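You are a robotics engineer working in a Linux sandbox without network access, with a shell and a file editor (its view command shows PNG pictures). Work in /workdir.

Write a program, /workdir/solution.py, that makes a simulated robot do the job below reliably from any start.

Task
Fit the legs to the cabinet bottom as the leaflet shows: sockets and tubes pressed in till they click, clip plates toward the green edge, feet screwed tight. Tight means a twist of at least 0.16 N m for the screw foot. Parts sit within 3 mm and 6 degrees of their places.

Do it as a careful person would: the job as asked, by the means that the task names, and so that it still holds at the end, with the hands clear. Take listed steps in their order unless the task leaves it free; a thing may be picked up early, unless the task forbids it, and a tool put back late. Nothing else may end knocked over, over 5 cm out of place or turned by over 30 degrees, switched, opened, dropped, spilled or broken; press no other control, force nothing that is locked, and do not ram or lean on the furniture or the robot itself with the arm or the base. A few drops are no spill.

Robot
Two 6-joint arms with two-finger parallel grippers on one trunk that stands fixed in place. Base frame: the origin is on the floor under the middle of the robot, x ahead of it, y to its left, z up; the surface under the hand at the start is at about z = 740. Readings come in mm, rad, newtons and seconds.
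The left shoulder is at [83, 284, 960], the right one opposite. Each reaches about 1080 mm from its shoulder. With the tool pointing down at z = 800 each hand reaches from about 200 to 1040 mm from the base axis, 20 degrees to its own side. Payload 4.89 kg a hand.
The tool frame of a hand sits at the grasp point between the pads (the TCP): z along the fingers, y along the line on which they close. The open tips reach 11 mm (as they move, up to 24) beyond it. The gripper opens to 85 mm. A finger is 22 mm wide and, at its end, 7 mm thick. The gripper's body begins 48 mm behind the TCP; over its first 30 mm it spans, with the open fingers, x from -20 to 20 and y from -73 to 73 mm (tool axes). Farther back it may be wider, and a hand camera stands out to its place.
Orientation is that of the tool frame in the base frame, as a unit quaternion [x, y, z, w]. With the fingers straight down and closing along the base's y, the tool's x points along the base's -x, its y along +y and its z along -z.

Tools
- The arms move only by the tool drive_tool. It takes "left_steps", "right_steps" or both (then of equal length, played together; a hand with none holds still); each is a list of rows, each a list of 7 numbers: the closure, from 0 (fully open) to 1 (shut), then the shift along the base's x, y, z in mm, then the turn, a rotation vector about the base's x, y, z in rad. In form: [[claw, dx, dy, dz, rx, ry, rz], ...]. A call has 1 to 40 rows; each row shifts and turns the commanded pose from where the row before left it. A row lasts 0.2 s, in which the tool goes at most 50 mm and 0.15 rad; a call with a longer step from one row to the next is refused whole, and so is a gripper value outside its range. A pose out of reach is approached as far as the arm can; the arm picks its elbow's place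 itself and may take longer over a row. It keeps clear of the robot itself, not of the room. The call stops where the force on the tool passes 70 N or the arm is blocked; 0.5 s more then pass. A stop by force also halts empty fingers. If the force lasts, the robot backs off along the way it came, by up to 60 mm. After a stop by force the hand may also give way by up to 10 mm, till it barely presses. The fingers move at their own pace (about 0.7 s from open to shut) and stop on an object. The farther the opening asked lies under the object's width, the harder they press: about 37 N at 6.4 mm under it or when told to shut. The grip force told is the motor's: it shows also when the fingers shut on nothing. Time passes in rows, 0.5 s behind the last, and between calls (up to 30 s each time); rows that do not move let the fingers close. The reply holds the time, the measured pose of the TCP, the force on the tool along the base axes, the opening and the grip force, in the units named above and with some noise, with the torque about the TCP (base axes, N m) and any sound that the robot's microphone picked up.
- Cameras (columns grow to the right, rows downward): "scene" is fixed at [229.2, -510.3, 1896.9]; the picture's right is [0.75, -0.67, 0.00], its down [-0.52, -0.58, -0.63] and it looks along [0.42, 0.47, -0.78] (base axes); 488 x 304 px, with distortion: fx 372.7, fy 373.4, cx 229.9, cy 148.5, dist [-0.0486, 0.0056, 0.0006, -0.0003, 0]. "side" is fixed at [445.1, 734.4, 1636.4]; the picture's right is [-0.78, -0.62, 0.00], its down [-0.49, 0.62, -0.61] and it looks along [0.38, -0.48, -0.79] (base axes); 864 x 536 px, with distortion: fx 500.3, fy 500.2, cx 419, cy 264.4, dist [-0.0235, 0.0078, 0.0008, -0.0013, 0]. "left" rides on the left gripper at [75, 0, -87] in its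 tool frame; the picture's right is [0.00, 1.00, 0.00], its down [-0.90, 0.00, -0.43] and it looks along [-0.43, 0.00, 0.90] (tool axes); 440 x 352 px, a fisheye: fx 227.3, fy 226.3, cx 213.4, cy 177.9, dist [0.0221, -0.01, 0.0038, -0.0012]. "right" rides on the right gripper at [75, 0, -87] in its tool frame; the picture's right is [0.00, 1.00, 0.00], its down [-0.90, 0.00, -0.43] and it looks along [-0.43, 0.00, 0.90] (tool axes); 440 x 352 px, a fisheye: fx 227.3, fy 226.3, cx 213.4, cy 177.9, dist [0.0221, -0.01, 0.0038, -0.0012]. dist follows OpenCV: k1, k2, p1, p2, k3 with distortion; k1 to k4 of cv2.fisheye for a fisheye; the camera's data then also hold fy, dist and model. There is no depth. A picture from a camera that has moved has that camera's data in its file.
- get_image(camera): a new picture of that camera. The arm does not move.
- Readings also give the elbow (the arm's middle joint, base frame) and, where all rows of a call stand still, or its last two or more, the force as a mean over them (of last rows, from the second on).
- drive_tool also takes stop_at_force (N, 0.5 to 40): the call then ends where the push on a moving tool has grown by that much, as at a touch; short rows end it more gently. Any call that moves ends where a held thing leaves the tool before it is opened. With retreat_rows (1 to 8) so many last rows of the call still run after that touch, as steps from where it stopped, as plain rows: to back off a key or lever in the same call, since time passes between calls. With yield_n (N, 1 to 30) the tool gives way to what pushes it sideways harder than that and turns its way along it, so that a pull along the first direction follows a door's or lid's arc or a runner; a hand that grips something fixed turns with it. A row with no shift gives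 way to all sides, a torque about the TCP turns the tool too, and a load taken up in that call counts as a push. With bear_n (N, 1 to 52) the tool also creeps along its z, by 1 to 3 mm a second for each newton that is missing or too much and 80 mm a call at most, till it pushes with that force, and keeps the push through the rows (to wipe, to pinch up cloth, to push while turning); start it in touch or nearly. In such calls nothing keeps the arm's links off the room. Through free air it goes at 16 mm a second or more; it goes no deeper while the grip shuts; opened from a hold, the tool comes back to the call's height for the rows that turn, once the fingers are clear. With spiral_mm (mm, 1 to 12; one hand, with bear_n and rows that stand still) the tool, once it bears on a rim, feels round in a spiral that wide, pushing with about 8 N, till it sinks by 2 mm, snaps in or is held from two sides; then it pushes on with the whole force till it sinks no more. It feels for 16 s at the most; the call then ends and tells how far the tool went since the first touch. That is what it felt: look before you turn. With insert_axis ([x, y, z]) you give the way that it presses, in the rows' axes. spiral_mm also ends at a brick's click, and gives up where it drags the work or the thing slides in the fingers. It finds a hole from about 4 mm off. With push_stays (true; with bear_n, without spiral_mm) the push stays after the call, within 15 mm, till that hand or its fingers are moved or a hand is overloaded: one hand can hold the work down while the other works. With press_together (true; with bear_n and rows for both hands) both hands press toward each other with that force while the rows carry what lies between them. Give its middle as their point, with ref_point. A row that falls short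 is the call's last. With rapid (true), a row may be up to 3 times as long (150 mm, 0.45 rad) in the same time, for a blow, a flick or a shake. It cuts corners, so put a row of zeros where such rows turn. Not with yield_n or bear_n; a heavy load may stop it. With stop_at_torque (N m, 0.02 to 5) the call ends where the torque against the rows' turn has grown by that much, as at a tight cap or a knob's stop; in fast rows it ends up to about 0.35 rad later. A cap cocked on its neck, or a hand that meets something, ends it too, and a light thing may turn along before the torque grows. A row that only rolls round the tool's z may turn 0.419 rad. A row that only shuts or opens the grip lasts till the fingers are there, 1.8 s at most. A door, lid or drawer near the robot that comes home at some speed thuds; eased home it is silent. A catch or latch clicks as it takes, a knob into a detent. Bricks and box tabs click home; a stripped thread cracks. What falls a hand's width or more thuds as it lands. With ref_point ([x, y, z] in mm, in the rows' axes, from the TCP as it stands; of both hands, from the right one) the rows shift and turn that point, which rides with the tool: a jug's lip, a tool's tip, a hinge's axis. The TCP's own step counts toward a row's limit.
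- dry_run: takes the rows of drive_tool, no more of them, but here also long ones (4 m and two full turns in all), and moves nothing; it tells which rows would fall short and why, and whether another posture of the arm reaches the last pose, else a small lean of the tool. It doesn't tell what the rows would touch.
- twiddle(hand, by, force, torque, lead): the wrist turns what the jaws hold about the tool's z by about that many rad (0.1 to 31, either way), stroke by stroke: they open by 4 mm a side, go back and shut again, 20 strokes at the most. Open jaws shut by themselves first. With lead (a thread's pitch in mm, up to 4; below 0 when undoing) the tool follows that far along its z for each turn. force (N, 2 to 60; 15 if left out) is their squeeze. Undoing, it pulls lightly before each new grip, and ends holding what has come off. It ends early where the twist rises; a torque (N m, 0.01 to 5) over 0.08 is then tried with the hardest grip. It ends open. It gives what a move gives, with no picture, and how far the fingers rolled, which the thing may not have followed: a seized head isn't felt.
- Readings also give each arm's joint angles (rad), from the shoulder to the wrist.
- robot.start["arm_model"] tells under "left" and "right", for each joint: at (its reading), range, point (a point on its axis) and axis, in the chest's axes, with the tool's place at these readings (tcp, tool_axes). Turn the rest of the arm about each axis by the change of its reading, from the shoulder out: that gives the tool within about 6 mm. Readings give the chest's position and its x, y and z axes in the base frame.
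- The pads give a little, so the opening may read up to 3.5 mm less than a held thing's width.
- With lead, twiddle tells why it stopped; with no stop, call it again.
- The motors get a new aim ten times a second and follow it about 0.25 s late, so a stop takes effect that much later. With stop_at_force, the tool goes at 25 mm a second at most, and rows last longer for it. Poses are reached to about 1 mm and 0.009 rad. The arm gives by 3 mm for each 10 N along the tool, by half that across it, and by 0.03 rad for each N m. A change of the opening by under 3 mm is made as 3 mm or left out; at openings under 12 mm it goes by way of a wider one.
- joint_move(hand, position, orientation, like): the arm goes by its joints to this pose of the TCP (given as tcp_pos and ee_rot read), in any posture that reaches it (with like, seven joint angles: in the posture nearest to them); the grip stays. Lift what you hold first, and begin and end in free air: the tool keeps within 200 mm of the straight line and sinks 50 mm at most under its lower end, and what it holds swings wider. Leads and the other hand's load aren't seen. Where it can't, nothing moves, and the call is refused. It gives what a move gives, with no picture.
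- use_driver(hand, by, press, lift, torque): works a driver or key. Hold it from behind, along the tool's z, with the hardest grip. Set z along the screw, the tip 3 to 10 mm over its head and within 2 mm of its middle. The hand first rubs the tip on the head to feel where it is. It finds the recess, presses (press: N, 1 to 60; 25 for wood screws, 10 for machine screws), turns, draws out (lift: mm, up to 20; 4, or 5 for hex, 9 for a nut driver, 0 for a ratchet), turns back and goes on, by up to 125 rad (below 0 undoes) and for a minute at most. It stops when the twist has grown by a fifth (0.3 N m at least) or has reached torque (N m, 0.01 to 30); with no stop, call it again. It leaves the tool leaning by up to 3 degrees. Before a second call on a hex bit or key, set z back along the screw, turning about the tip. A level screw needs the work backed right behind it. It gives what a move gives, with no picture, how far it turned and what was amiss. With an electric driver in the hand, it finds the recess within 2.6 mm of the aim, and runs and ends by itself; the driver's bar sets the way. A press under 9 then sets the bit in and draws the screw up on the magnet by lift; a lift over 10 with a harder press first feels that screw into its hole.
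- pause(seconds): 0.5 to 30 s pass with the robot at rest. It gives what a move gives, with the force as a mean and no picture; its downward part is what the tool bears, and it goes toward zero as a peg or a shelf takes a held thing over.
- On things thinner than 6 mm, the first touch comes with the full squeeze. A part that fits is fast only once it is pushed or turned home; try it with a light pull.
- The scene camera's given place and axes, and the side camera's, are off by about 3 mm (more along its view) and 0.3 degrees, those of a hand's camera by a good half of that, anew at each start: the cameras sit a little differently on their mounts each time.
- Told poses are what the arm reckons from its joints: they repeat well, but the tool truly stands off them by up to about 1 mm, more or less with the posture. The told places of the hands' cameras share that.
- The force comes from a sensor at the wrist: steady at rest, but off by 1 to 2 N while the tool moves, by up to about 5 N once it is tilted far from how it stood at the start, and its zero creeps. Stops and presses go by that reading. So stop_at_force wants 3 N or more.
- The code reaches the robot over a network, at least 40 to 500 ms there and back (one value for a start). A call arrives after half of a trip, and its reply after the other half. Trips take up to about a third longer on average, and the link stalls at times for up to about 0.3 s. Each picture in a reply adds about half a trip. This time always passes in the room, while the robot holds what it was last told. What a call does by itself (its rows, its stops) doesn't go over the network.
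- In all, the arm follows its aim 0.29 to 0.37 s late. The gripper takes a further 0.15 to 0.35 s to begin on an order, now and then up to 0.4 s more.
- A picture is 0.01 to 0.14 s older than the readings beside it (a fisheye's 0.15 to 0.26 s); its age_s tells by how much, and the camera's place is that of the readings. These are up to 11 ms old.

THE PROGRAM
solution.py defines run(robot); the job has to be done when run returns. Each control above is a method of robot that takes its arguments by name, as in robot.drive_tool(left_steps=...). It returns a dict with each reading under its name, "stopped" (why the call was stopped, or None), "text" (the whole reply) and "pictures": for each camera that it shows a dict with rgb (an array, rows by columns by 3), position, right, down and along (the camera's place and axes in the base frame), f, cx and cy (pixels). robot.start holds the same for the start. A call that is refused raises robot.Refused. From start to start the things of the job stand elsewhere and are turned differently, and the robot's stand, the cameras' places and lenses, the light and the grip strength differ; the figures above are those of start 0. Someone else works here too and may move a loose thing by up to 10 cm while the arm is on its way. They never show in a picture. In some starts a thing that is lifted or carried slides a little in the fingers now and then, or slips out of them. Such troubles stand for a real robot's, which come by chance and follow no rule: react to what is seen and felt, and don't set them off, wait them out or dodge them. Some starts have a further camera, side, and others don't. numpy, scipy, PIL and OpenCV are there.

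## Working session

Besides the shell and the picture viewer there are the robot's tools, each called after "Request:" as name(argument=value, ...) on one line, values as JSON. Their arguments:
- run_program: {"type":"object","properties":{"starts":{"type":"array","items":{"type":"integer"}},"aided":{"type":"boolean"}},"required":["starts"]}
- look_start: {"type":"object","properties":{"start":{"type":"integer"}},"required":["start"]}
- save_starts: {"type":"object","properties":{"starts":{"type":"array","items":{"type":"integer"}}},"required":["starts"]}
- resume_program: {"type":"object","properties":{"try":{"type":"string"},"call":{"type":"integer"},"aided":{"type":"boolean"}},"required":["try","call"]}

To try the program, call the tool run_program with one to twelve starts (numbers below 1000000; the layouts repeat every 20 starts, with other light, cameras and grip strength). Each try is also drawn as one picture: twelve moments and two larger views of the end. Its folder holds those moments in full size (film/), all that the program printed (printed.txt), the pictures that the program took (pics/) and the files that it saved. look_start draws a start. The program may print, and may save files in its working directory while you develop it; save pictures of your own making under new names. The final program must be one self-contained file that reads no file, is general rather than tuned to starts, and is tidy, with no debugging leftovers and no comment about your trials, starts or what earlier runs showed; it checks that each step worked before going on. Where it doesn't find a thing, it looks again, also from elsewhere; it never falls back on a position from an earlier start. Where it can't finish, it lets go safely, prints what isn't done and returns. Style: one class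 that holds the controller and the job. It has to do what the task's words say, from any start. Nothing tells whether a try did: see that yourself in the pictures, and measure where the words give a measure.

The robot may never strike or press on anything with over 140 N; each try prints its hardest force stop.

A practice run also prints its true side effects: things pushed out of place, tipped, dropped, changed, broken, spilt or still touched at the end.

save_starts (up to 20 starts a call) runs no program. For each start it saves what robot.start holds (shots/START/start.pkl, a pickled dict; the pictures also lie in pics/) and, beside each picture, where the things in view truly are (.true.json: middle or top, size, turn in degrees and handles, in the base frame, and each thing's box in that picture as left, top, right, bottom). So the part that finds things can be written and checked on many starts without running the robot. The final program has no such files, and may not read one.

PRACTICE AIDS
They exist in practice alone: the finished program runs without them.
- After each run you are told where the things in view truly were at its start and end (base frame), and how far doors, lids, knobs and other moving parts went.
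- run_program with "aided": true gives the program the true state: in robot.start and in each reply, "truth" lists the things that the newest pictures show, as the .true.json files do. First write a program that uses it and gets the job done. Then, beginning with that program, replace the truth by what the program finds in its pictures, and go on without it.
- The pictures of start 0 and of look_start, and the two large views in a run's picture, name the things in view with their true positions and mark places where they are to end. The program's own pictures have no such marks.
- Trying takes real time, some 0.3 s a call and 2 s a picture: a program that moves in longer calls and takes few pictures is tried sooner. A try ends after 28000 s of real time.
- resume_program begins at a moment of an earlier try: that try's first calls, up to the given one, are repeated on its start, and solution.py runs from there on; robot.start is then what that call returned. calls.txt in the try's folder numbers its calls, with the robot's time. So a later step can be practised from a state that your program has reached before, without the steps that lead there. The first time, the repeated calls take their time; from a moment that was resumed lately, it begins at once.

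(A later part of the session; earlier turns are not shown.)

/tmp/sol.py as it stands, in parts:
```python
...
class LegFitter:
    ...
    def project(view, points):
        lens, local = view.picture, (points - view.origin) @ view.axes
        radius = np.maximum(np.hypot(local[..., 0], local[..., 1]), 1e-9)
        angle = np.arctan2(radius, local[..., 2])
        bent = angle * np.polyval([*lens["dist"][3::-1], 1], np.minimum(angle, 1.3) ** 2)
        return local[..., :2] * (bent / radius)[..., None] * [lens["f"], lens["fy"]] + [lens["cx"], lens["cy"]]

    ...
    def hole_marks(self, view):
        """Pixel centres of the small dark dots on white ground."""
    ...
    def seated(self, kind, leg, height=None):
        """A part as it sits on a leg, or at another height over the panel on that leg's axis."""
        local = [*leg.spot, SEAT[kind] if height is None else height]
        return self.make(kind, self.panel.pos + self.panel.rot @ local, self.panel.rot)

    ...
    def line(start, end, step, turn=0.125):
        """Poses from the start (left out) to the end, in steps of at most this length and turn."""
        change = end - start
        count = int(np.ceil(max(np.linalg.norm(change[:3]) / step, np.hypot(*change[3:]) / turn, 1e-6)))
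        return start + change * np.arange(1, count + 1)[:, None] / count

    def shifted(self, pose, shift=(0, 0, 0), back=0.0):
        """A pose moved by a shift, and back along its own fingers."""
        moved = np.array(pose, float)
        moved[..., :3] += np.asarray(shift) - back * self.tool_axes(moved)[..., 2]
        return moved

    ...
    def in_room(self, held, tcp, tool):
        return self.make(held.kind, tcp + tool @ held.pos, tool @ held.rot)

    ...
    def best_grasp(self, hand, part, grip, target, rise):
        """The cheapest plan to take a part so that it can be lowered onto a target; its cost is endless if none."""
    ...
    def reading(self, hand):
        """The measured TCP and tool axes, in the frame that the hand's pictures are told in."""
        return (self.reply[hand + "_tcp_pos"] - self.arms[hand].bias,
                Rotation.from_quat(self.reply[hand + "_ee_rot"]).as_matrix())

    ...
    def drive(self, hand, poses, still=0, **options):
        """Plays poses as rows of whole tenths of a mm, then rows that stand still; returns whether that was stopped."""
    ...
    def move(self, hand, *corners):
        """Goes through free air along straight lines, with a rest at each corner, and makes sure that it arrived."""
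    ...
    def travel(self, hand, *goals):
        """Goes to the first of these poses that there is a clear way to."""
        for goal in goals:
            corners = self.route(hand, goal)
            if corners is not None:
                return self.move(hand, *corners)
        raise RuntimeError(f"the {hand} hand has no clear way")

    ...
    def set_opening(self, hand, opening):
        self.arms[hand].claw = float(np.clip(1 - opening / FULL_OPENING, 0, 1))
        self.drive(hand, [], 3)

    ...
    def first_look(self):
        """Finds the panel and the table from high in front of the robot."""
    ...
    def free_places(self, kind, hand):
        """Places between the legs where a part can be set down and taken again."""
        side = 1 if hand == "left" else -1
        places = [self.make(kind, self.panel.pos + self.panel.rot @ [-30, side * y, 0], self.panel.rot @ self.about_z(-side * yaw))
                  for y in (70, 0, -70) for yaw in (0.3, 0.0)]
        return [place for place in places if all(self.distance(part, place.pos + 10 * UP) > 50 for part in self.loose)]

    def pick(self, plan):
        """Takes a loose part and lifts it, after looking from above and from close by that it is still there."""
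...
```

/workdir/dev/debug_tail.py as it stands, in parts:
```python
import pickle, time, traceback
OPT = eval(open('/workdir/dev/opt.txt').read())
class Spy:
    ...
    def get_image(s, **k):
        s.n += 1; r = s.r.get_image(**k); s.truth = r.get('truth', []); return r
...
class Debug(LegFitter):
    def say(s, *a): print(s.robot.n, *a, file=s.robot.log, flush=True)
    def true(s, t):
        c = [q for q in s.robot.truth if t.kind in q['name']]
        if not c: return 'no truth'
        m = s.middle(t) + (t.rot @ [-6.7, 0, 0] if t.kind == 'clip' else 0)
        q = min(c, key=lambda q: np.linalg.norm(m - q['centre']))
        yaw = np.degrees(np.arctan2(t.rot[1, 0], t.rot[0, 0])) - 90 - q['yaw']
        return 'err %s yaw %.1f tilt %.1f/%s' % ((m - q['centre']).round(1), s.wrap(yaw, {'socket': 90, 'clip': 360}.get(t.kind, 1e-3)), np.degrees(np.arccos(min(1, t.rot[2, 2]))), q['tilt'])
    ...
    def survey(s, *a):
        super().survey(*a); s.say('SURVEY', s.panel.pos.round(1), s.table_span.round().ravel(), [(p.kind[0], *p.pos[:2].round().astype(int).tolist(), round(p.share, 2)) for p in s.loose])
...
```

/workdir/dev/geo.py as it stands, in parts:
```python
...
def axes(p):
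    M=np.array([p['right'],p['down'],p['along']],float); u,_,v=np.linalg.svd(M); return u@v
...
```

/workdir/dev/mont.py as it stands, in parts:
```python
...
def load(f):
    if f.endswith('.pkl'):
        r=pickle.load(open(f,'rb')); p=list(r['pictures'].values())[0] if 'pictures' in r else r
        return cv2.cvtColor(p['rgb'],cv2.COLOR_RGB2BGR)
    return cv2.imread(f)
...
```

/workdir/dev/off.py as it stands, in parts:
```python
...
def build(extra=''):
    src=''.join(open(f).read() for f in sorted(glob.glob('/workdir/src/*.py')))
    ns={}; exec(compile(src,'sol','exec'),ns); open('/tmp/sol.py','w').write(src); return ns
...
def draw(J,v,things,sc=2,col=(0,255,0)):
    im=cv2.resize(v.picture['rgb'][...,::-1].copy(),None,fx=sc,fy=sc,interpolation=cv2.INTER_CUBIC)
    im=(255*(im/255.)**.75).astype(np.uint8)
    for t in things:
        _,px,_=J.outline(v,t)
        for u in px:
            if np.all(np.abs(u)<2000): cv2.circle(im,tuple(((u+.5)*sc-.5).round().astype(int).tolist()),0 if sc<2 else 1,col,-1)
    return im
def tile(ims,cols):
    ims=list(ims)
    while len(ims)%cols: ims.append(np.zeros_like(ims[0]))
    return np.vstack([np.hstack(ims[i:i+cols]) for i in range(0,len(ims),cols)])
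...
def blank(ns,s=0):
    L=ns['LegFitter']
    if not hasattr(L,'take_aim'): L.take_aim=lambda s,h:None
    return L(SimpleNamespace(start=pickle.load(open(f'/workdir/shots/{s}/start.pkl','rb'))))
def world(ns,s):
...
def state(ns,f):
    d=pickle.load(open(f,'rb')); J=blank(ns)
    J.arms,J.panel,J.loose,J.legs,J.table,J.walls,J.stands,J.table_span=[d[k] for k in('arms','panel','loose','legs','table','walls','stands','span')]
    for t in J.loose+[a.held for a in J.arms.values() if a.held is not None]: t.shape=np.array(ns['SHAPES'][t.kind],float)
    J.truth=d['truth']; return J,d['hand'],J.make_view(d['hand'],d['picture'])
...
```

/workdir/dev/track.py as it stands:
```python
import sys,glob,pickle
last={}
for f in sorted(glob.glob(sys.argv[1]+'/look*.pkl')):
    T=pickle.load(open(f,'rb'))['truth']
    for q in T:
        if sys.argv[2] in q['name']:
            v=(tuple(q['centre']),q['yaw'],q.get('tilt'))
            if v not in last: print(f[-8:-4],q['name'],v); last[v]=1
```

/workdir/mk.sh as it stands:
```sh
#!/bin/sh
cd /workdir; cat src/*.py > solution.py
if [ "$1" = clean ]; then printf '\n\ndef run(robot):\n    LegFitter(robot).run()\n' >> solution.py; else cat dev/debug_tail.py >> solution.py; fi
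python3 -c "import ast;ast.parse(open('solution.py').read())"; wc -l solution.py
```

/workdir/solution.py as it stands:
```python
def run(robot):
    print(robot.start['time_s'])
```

Request:
resume_program(try="015_start22", call=344)

```text
start 22: the program ran to its end; ended at 797 s after 0 calls; force stops 0; side effects: lg foot0 is still touched; picture: runs/017_start22/film.png
truly, at the start (base frame, mm): kickboard clip middle [864.0, 473.0, 749.0], turned -102.0 degrees; kickboard clip middle [860.0, -203.0, 749.0], turned -37.0 degrees; peg socket middle [737.0, 474.0, 760.0], turned -90.0 degrees; leg tube middle [954.0, 525.0, 802.0], turned -72.0 degrees; screw foot middle [639.0, 513.0, 760.0], turned -104.0 degrees; peg socket middle [771.0, -135.0, 760.0], turned -90.0 degrees; leg tube middle [898.0, -121.0, 802.0], turned -86.0 degrees; screw foot middle [693.0, -149.0, 760.0], turned -83.0 degrees; peg socket middle [848.0, 637.0, 760.0], turned -127.0 degrees; leg tube middle [1010.0, 606.0, 802.0], turned -120.0 degrees; screw foot middle [691.0, 614.0, 760.0], turned -101.0 degrees; peg socket middle [759.0, -243.0, 760.0], turned -40.0 degrees; leg tube middle [1020.0, -220.0, 802.0], turned -79.0 degrees; screw foot middle [629.0, -241.0, 760.0], turned -64.0 degrees; cabinet bottom panel middle [794.0, 175.0, 749.0], turned -90.0 degrees
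truly, at the end (base frame, mm): kickboard clip middle [708.0, 361.0, 797.0], turned -90.0 degrees; kickboard clip middle [708.0, -19.0, 797.0], turned -82.0 degrees; peg socket middle [878.0, 361.0, 768.0], turned -90.0 degrees; leg tube middle [878.0, 361.0, 826.0], turned -72.0 degrees; screw foot middle [878.0, 361.0, 890.0], turned 138.0 degrees; peg socket middle [879.0, -19.0, 768.0], turned -90.0 degrees; leg tube middle [879.0, -19.0, 826.0], turned -76.0 degrees; screw foot middle [693.0, -149.0, 760.0], turned -83.0 degrees; peg socket middle [714.0, 361.0, 768.0], turned -90.0 degrees; leg tube middle [714.0, 361.0, 826.0], turned -120.0 degrees; screw foot middle [691.0, 614.0, 760.0], turned -101.0 degrees; peg socket middle [715.0, -19.0, 768.0], turned 0.0 degrees; leg tube middle [715.0, -19.0, 826.0], turned -33.0 degrees; screw foot middle [629.0, -241.0, 760.0], turned -64.0 degrees; leg leaflet middle [1105.0, 267.0, 873.0], turned -91.0 degrees; cabinet bottom panel middle [796.0, 171.0, 749.0], turned -90.0 degrees
796.8
```

Request:
resume_program(try="015_start22", call=328)

```text
start 22: the program ran to its end; ended at 706 s after 0 calls; force stops 0; side effects: lg foot0 is still touched; picture: runs/018_start22/film.png
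truly, at the start (base frame, mm): kickboard clip middle [864.0, 473.0, 749.0], turned -102.0 degrees; kickboard clip middle [860.0, -203.0, 749.0], turned -37.0 degrees; peg socket middle [737.0, 474.0, 760.0], turned -90.0 degrees; leg tube middle [954.0, 525.0, 802.0], turned -72.0 degrees; screw foot middle [639.0, 513.0, 760.0], turned -104.0 degrees; peg socket middle [771.0, -135.0, 760.0], turned -90.0 degrees; leg tube middle [898.0, -121.0, 802.0], turned -86.0 degrees; screw foot middle [693.0, -149.0, 760.0], turned -83.0 degrees; peg socket middle [848.0, 637.0, 760.0], turned -127.0 degrees; leg tube middle [1010.0, 606.0, 802.0], turned -120.0 degrees; screw foot middle [691.0, 614.0, 760.0], turned -101.0 degrees; peg socket middle [759.0, -243.0, 760.0], turned -40.0 degrees; leg tube middle [1020.0, -220.0, 802.0], turned -79.0 degrees; screw foot middle [629.0, -241.0, 760.0], turned -64.0 degrees; cabinet bottom panel middle [794.0, 175.0, 749.0], turned -90.0 degrees
truly, at the end (base frame, mm): kickboard clip middle [708.0, 361.0, 797.0], turned -90.0 degrees; kickboard clip middle [709.0, -20.0, 797.0], turned -89.0 degrees; peg socket middle [878.0, 361.0, 768.0], turned -90.0 degrees; leg tube middle [878.0, 361.0, 826.0], turned -72.0 degrees; screw foot middle [878.0, 361.0, 898.0], turned 17.0 degrees; peg socket middle [879.0, -19.0, 768.0], turned -90.0 degrees; leg tube middle [879.0, -19.0, 826.0], turned -76.0 degrees; screw foot middle [693.0, -149.0, 760.0], turned -83.0 degrees; peg socket middle [714.0, 361.0, 768.0], turned -90.0 degrees; leg tube middle [714.0, 361.0, 826.0], turned -120.0 degrees; screw foot middle [691.0, 614.0, 760.0], turned -101.0 degrees; peg socket middle [715.0, -19.0, 768.0], turned 0.0 degrees; leg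 tube middle [715.0, -19.0, 826.0], turned -33.0 degrees; screw foot middle [629.0, -241.0, 760.0], turned -64.0 degrees; leg leaflet middle [1105.0, 267.0, 873.0], turned -91.0 degrees; cabinet bottom panel middle [796.0, 171.0, 749.0], turned -90.0 degrees
706.4
```

Request:
resume_program(try="015_start22", call=336)

```text
start 22: the program ran to its end; ended at 754 s after 0 calls; force stops 0; side effects: lg foot0 is still touched; picture: runs/019_start22/film.png
truly, at the start (base frame, mm): kickboard clip middle [864.0, 473.0, 749.0], turned -102.0 degrees; kickboard clip middle [860.0, -203.0, 749.0], turned -37.0 degrees; peg socket middle [737.0, 474.0, 760.0], turned -90.0 degrees; leg tube middle [954.0, 525.0, 802.0], turned -72.0 degrees; screw foot middle [639.0, 513.0, 760.0], turned -104.0 degrees; peg socket middle [771.0, -135.0, 760.0], turned -90.0 degrees; leg tube middle [898.0, -121.0, 802.0], turned -86.0 degrees; screw foot middle [693.0, -149.0, 760.0], turned -83.0 degrees; peg socket middle [848.0, 637.0, 760.0], turned -127.0 degrees; leg tube middle [1010.0, 606.0, 802.0], turned -120.0 degrees; screw foot middle [691.0, 614.0, 760.0], turned -101.0 degrees; peg socket middle [759.0, -243.0, 760.0], turned -40.0 degrees; leg tube middle [1020.0, -220.0, 802.0], turned -79.0 degrees; screw foot middle [629.0, -241.0, 760.0], turned -64.0 degrees; cabinet bottom panel middle [794.0, 175.0, 749.0], turned -90.0 degrees
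truly, at the end (base frame, mm): kickboard clip middle [708.0, 361.0, 797.0], turned -90.0 degrees; kickboard clip middle [709.0, -20.0, 797.0], turned -89.0 degrees; peg socket middle [878.0, 361.0, 768.0], turned -90.0 degrees; leg tube middle [878.0, 361.0, 826.0], turned -72.0 degrees; screw foot middle [878.0, 361.0, 894.0], turned -102.0 degrees; peg socket middle [879.0, -19.0, 768.0], turned -90.0 degrees; leg tube middle [879.0, -19.0, 826.0], turned -76.0 degrees; screw foot middle [693.0, -149.0, 760.0], turned -83.0 degrees; peg socket middle [714.0, 361.0, 768.0], turned -90.0 degrees; leg tube middle [714.0, 361.0, 826.0], turned -120.0 degrees; screw foot middle [691.0, 614.0, 760.0], turned -101.0 degrees; peg socket middle [715.0, -19.0, 768.0], turned 0.0 degrees; leg tube middle [715.0, -19.0, 826.0], turned -33.0 degrees; screw foot middle [629.0, -241.0, 760.0], turned -64.0 degrees; leg leaflet middle [1105.0, 267.0, 873.0], turned -91.0 degrees; cabinet bottom panel middle [796.0, 171.0, 749.0], turned -90.0 degrees
753.5
```

```bash
cd /workdir; cat > /tmp/a.py <<'E'
import sys; sys.path.insert(0,'/workdir/dev')
from off import *
ims=[]
def lab(im,t):
    im=cv2.resize(im,(176,141),interpolation=cv2.INTER_AREA); cv2.putText(im,t,(3,14),0,.5,(0,0,255),2); return im
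for s in range(20):
    for h in ('left','right'):
        ims.append(lab(cv2.imread(f'shots/{s}/pics/000_{h}.png'),f'{s}{h[0]}'))
for s in range(21,33):
    for h in ('left','right'):
        ims.append(lab(cv2.imread(f'runs/015_start{s}/pics/000_{h}.png'),f'{s}{h[0]}'))
cv2.imwrite('/tmp/a.png',tile(ims,10))
for s in list(range(20)): 
    d=pickle.load(open(f'shots/{s}/start.pkl','rb')); print(s,d['left_tcp_pos'],d['right_tcp_pos'],end=' | ')
E
python3 /tmp/a.py; grep -m2 tcp runs/015_start26/calls.log | head -0; head -4 runs/015_start26/calls.log | cut -c1-60
```

```text
0 [512.7, 361.4, 987.7] [559.7, -30.2, 1004.7] | 1 [653.2, 411.7, 1041.2] [556.8, -60.8, 1055.6] | 2 [480.2, 410.9, 988.8] [610.9, -115.3, 1041.0] | 3 [524.5, 371.7, 1085.3] [613.1, -83.0, 991.5] | 4 [648.9, 454.2, 995.7] [656.0, -57.5, 981.1] | 5 [567.7, 444.0, 1052.5] [621.1, -31.6, 989.7] | 6 [540.0, 463.2, 1027.9] [554.5, -80.5, 1043.0] | 7 [570.7, 358.4, 1009.0] [617.4, -92.5, 1024.5] | 8 [637.9, 434.3, 1046.1] [603.2, -127.9, 995.4] | 9 [582.1, 391.1, 1048.5] [318.2, -468.3, 992.9] | 10 [514.7, 348.2, 1052.6] [555.7, -72.2, 1015.1] | 11 [548.3, 383.0, 1022.1] [559.9, -34.2, 1043.6] | 12 [563.0, 466.7, 1003.7] [555.2, -76.2, 1088.1] | 13 [509.9, 315.7, 1039.6] [559.0, -43.2, 995.1] | 14 [497.8, 460.6, 1055.1] [632.1, -149.4, 1030.6] | 15 [547.4, 381.9, 996.3] [601.2, -56.5, 1045.0] | 16 [509.5, 473.6, 1054.7] [552.9, -92.7, 1041.0] | 17 [525.7, 437.2, 1021.6] [557.1, -62.8, 1054.1] | 18 [642.0, 485.5, 1040.2] [559.7, -28.4, 998.1] | 19 [461.2, 406.0, 1016.1] [620.1, -129.5, 986.2] | 1 1.3 l 3  [525.1, 403.2, 1038.7] [0.0, 0.0, 0.0] F [-0.1, 0
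2 4.9 l 15  [699.7, 180.3, 1049.4] [0.0, 0.0, 0.0] F [-0.2, 
4 6.2 r 3  [551.6, -98.6, 1022.5] [0.0, 0.0, 0.0] F [0.2, 0.
5 9.1 r 11  [700.1, -180.0, 1049.8] [0.0, 0.0, 0.0] F [-0.3,
```

View /tmp/a.png

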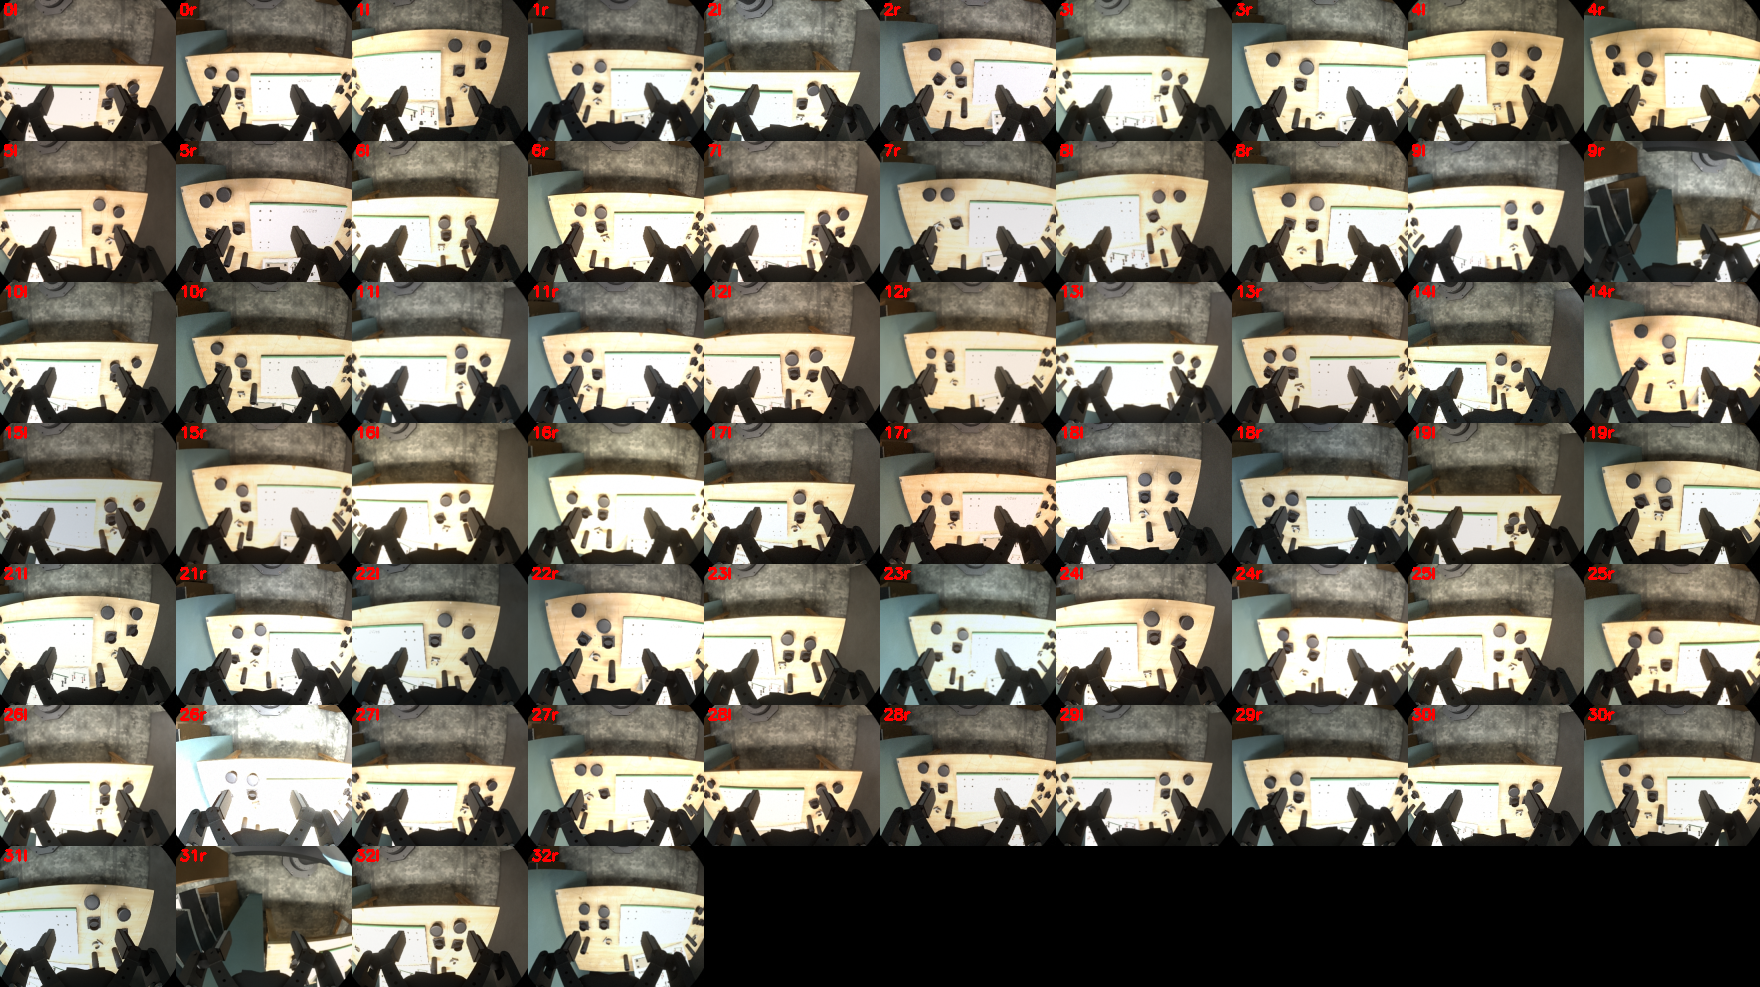

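```bash
cd /workdir; cat > /tmp/a.py <<'E'
import sys; sys.path.insert(0,'/workdir/dev')
from off import *
for s in (21,23,26,28,31):
    out={'left':[],'right':[]}
    for f in sorted(glob.glob(f'runs/015_start{s}/look*.pkl')):
        d=pickle.load(open(f,'rb')); im=cv2.GaussianBlur(d['picture']['rgb'].astype(np.float32),(0,0),1).reshape(-1,3)
        out[d['hand']].append(np.percentile(im,99,axis=0))
    for h in out:
        a=np.array(out[h]); print(s,h,len(a),'first',a[:5].round().astype(int).tolist(),'min',a.min(0).round(),'med',np.median(a,0).round())
E
python3 /tmp/a.py; grep -E 'holes|tube isn' runs/015_start{23,29,31}/calls.log | grep SETBACK | cut -c1-90 | head -8
```

```text
21 left 75 first [[255, 255, 255], [255, 255, 254], [255, 255, 255], [255, 255, 255], [255, 255, 255]] min [239. 241. 235.] med [255. 255. 255.]
21 right 62 first [[248, 244, 244], [255, 255, 255], [240, 237, 236], [255, 255, 255], [255, 255, 254]] min [235. 231. 202.] med [255. 255. 255.]
23 left 56 first [[252, 241, 237], [255, 255, 255], [255, 253, 245], [255, 250, 238], [255, 255, 253]] min [233. 224. 209.] med [255. 254. 244.]
23 right 54 first [[254, 255, 255], [228, 241, 250], [250, 255, 255], [226, 239, 246], [233, 244, 244]] min [216. 212. 176.] med [232. 244. 248.]
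26 left 109 first [[255, 255, 255], [255, 255, 255], [252, 255, 253], [235, 232, 220], [231, 226, 213]] min [231. 226. 211.] med [255. 255. 255.]
26 right 102 first [[255, 255, 255], [255, 255, 255], [255, 255, 255], [255, 255, 255], [255, 255, 255]] min [255. 255. 255.] med [255. 255. 255.]
28 left 45 first [[255, 255, 248], [247, 236, 222], [255, 251, 237], [255, 243, 223], [247, 228, 208]] min [229. 196. 167.] med [255. 243. 225.]
28 right 46 first [[238, 237, 236], [245, 243, 235], [255, 254, 245], [239, 232, 219], [252, 241, 223]] min [218. 184. 140.] med [247. 240. 227.]
31 left 49 first [[244, 253, 255], [241, 252, 255], [234, 244, 252], [215, 224, 226], [232, 241, 240]] min [212. 221. 224.] med [231. 241. 247.]
31 right 53 first [[255, 250, 242], [255, 255, 246], [255, 255, 255], [255, 255, 247], [255, 255, 247]] min [203. 174. 133.] med [254. 245. 234.]
runs/015_start23/calls.log:61 SETBACK the front left holes aren't where they were
runs/015_start29/calls.log:121 SETBACK the rear right holes aren't where they were
runs/015_start29/calls.log:147 SETBACK the rear right holes aren't where they were
runs/015_start29/calls.log:188 SETBACK the rear right holes aren't where they were
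runs/015_start29/calls.log:234 SETBACK a tube isn't where it was
runs/015_start29/calls.log:263 SETBACK a tube isn't where it was
runs/015_start29/calls.log:292 SETBACK a tube isn't where it was
runs/015_start29/calls.log:321 SETBACK a tube isn't where it was
```

```bash
cd /workdir; cat > /tmp/a.py <<'E'
import sys; sys.path.insert(0,'/workdir/dev')
from off import *
ns=build(); ims=[]
for s,n in ((23,61),(29,121),(29,147),(29,188),(31,82),(29,234)):
    J,h,v=state(ns,f'runs/015_start{s}/look{n:04d}.pkl')
    th=J.loose+([J.in_room(J.arms[h].held,v.tcp,v.tool)] if J.arms[h].held is not None else [])
    im=draw(J,v,[t for t in th if (t.pos-v.origin)@v.axes[:,2]>40],sc=1.4)
    for g in J.legs:
        P=np.array([[*(g.spot+p),0] for p in ns['PEG_PATTERN']])@J.panel.rot.T+J.panel.pos
        for u in J.project(v,P): cv2.circle(im,tuple((u*1.4).astype(int).tolist()),7,(0,0,255),1)
    for u in J.hole_marks(v): cv2.circle(im,tuple((u*1.4).astype(int).tolist()),10,(255,0,0),1)
    ims.append(im)
cv2.imwrite('/tmp/a.png',tile(ims,3))
E
python3 /tmp/a.py
```

```text
(no output)
```

View /tmp/a.png

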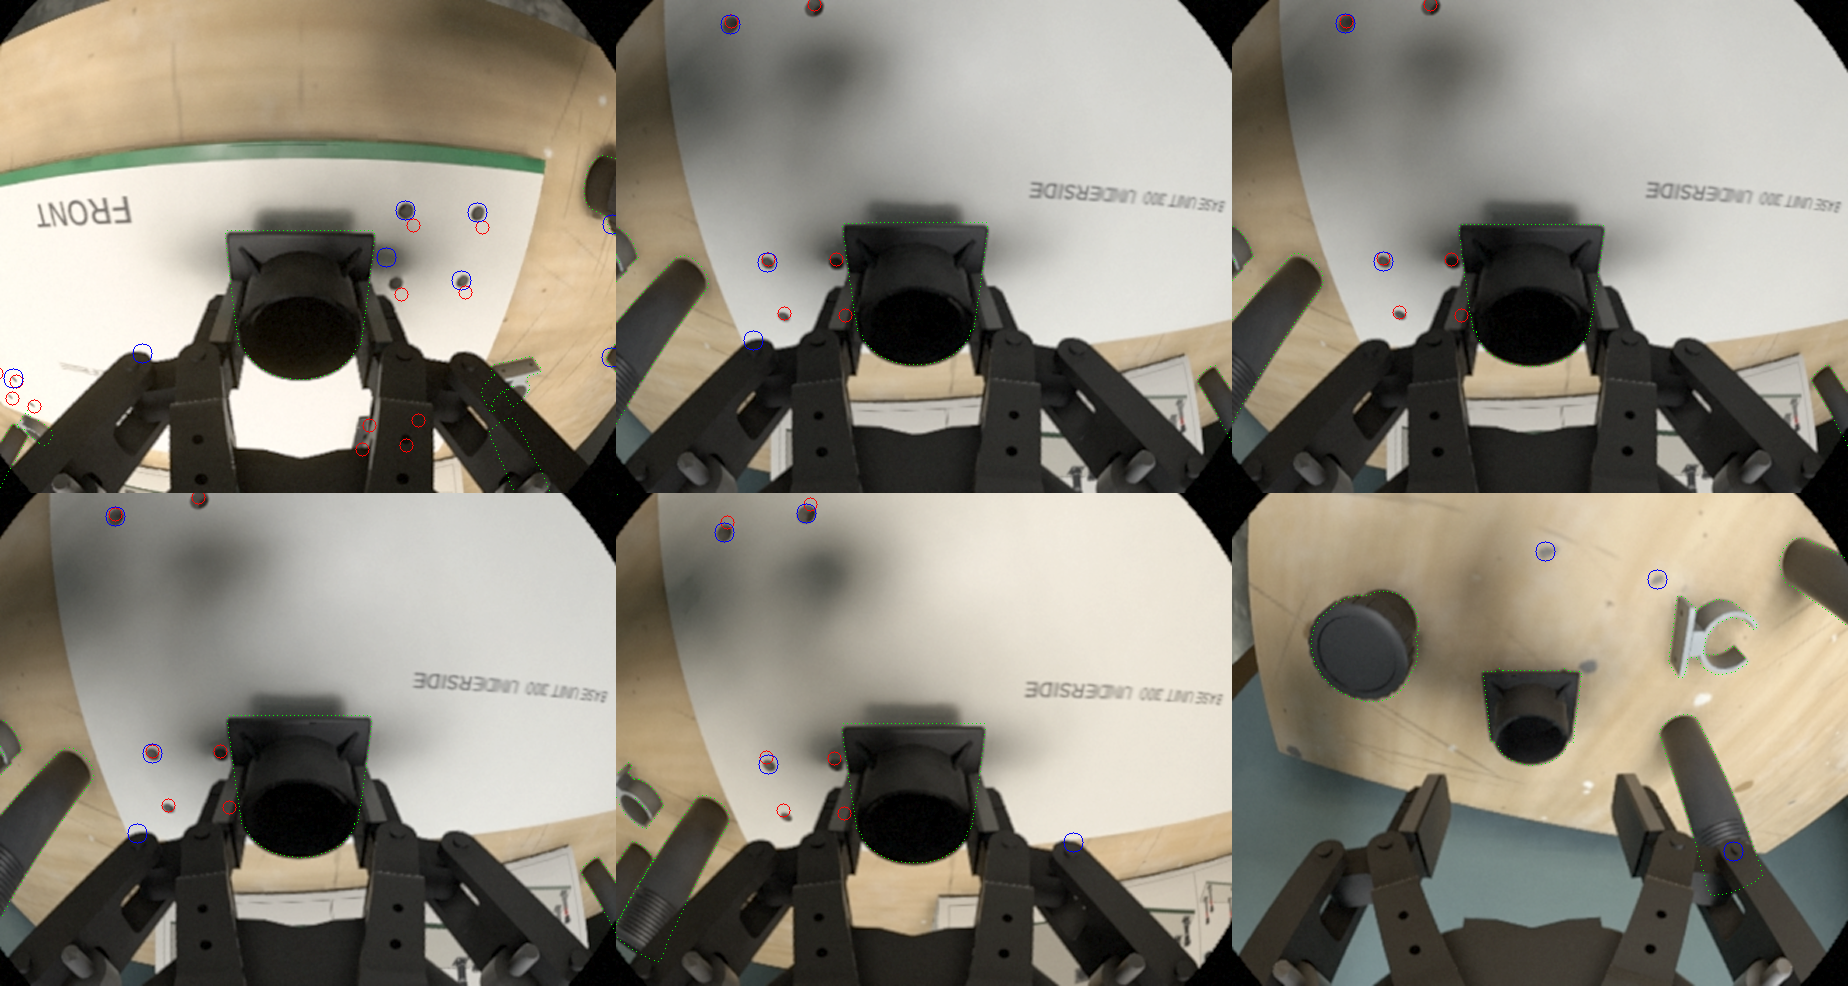

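```bash
cd /workdir; f() { grep -E "^($2) " runs/015_start$1/calls.log | sed -e 's/ F \[[^]]*\]//' -e 's/stopped in row/row/' | cut -c1-170; }; echo 21; f 21 '26[4-9]|270|33[0-5]'; python3 dev/track.py runs/015_start21 clip | tail -5; echo 24; f 24 '30[5-9]|31[01]'; python3 dev/track.py runs/015_start24 clip | tail -3;  python3 dev/track.py runs/015_start24 tube | awk '$1>190 && $1<235'; grep -E '^2[0-3][0-9] (PICK|HAND|SET )' runs/015_start24/calls.log | cut -c1-150 | head -4; echo 27; f 27 '22[2-9]'
```

```text
21
264 PICK clip right w 40 [38.  0.] share 0.45 moved [0.9 0.7 0.3] err [ 1.8  0.7 -0. ] yaw -0.1 tilt 0.0/0
265 687.2 r 4  [884.1, -153.9, 818.7] [37.0, 0.0, 0.0] T -0.01 w 66.0 0.0 
266 691.7 r 16 {'stop_at_force': 4.0} [884.4, -153.6, 763.6] [37.0, 0.0, 0.0] T 0.0 w 66.0 0.1 
267 694.7 r 3  [884.4, -153.6, 763.7] [37.0, 0.0, 0.0] T 0.01 w 40.8 43.5 
268 696.7 r 4  [884.2, -153.7, 788.4] [37.0, 0.0, 0.0] T -0.01 w 40.8 43.5 
269 701.4 r 17  [762.8, 103.2, 807.6] [17.4, -0.2, -0.0] T 0.01 w 40.8 43.6 
270 HAND clip share 0.41 moved [-0.6 -0.2  3. ] [ 0.1 -0.2 -0.1] err [1.7 0.1 2.6] yaw 0.2 tilt 0.4/0 | prior err [ 2.4  0.3 -0.3] yaw 0.3 tilt 0.2/0
270 SETBACK the clip can't be brought to its place as it is held
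330 871.9 l 16  [877.8, 557.8, 990.4] [-89.6, -0.2, -0.2] T 0.0 w 61.7 0.2 
332 877.8 l 20  [502.9, 497.6, 1040.1] [-0.1, 0.0, 0.2] T 0.0 w 61.7 0.0 
333 881.9 r 14  [792.1, 22.7, 1030.4] [0.3, 0.1, 0.0] T -0.01 w 40.1 41.2 
335 885.9 r 11  [819.0, -172.8, 999.8] [0.3, 0.1, 0.0] T -0.01 w 29.5 0.0 ['heard: thud, thud', 'row 11 (right hand): the held thing left the tool; the commanded']
335 SETBACK the clip slipped out of the right hand
335 SETBACK no loose clip is in sight
0334 kickboard clip ((783.0, 24.0, 1016.0), -101.0, 2)
0341 kickboard clip ((1154.0, -194.0, 749.0), 164.0, 0)
0429 kickboard clip ((704.0, 363.0, 797.0), -90.0, 0)
0523 kickboard clip ((706.0, 364.0, 797.0), -90.0, 0)
0617 kickboard clip ((706.0, 363.0, 797.0), -90.0, 0)
24
305 654.1 r 5  [878.9, -198.7, 841.3] [-37.6, -15.1, 0.0] T -0.04 w 44.0 0.1 
306 PICK clip right w 18 [-38.  15.] share 0.59 moved [0.6 0.1 0.5] err [-0.2 -0.   2.1] yaw -1.3 tilt 0.0/0
307 655.9 r 4  [882.0, -200.9, 827.8] [-38.5, -15.1, 0.0] T -0.04 w 44.0 0.1 
308 659.8 r 16 {'stop_at_force': 4.0} [893.3, -209.5, 774.7] [-38.5, -15.1, 0.0] T -0.04 w 44.0 0.0 
309 661.7 r 3  [893.3, -209.5, 774.8] [-38.5, -15.1, 0.0] T -0.04 w 16.8 36.8 
310 663.2 r 4  [894.0, -209.3, 799.5] [-38.5, -15.1, 0.0] T -0.03 w 16.8 37.3 
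311 665.1 r 22  [887.6, -197.2, 945.9] [-39.4, -15.1, -0.1] T -0.06 w 0.0 29.5 ['heard: thud', 'row 7 (right hand): the held thing left the tool; the commanded ']
311 SETBACK the clip slipped out of the right hand
0517 kickboard clip ((709.0, 364.0, 797.0), -82.0, 0)
0537 kickboard clip ((708.0, 364.0, 797.0), -82.0, 0)
0573 kickboard clip ((710.0, 364.0, 797.0), -82.0, 0)
0201 leg tube ((683.0, 54.0, 820.0), -48.0, 0)
0231 leg tube ((685.0, 57.0, 868.0), -29.0, 1)
225 PICK tube right w 33.5 [0. 0.] share 0.84 moved [-0.3 -1.  -0.3] err [-0.3  0.4  0.8] yaw 0.0 tilt 0.0/0
231 HAND tube share 0.93 moved [0.9 0.3 0.7] [-0.  -0.1 -0. ] err [0.5 0.1 1.1] yaw 0.0 tilt 0.3/1 | prior err [-0.3 -0.2  0.4] yaw 0.0 tilt 0.4/1
237 SET tube front right rim False click True off [ 2.5  0.3 -9.2]
27
222 450.3 r 5  [780.5, -224.7, 843.7] [-60.9, -4.9, -0.2] T 0.0 w 44.0 0.1 
223 PICK clip right w 18 [-61.   5.] share 0.59 moved [-0.4  0.3  0.3] err [ 0.5 -1.   1.5] yaw 1.0 tilt 0.0/0
224 451.9 r 4  [780.0, -225.3, 828.6] [-59.9, -4.9, -0.1] T 0.01 w 44.0 0.1 
225 455.7 r 16 {'stop_at_force': 4.0} [783.1, -229.7, 774.1] [-59.9, -4.9, -0.1] T 0.0 w 44.0 0.1 
226 457.6 r 3  [783.1, -229.7, 774.2] [-59.9, -4.9, -0.1] T 0.0 w 16.4 36.1 
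227 459.0 r 4  [783.0, -229.3, 799.2] [-59.9, -4.9, -0.1] T -0.01 w 16.4 36.7 
228 464.2 r 22  [744.6, 99.6, 816.2] [-72.5, -5.1, -0.1] T 0.01 w 16.4 36.5 
229 HAND clip share 0.25 moved [-0.3  0.8  4.6] [ 3.8  1.2 -0. ] err [-0.8 -0.1  6.2] yaw 1.4 tilt 3.8/0 | prior err [-0.7 -0.3  1.6] yaw 1.5 tilt 0.1/0
229 SETBACK the clip isn't seen between the pads
```

```bash
cd /workdir; cat > dev/drops.py <<'E'

class Dropper(Debug):
    def run(s):
        rng = np.random.default_rng(int(s.reply['left_tcp_pos'][0] * 10))
        s.first_look(); s.survey(); home = list(s.loose)
        for kind, i in (('foot', 0), ('foot', 2), ('foot', 1), ('socket', 3), ('socket', 1), ('socket', 2), ('clip', 1), ('clip', 3), ('tube', 0), ('tube', 3)):
            leg = s.legs[i]
            try:
                target = s.seated(kind, leg); hand = 'left' if i < 2 else 'right'
                plans = [s.best_grasp(hand, p, g, s.free_places(kind, hand)[0], LIFT) for p in s.loose if p.kind == kind for g in (GRIPS[kind], *RING_GRIPS * (kind == 'clip'))]
                plan = min(plans, key=lambda p: p.cost)
                if plan.pose is None: continue
                s.pick(plan); arm = s.arms[hand]
                low = s.in_room(arm.held, *s.reading(hand)).pos
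                goal = s.shifted(arm.pose, s.panel.pos + [rng.uniform(-90, 60), rng.uniform(-200, 200), {'socket': rng.uniform(30, 130), 'tube': 50}.get(kind, 150)] - low)
                goal[3] *= 0.3
                s.travel(hand, s.shifted(goal, [0, 90 * (1 if i < 2 else -1), 0]))
                poses = s.line(arm.pose, goal, rng.uniform(10, 30)); arm.held = None; arm.claw = 0
                s.drive(hand, poses); s.move(hand, s.shifted(arm.pose, 120 * UP))
            except RuntimeError as e:
                print(e)
                for h in HANDS: s.arms[h].held = None; s.set_opening(h, 85)
        s.say('FINAL'); s.survey(); s.survey(SURVEY_SHIFTS[1])
        T = s.robot.r.get_image(camera='scene')['truth']
        s.say('TRUTH', [(q['name'].split()[-1], q['centre'], q['yaw'], q['tilt']) for q in T if q['tilt'] > 3 or q['centre'][2] > 765 and 'tube' not in q['name']])
Debug = Dropper
E
echo "{}" > dev/opt.txt; ./mk.sh; cat dev/drops.py >> solution.py; python3 -c "
import json;print(json.load(open('shots/0/pics/000_side.true.json'))['things'][0])"
```

```text
1471 solution.py
{'name': 'kickboard clip', 'centre': [968.0, 532.0, 749.0], 'size': [44.0, 47.0, 18.0], 'yaw': -88.0, 'tilt': 0, 'foot_top_z': [740.0, 758.0], 'box': [263, 333, 293, 362]}
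```

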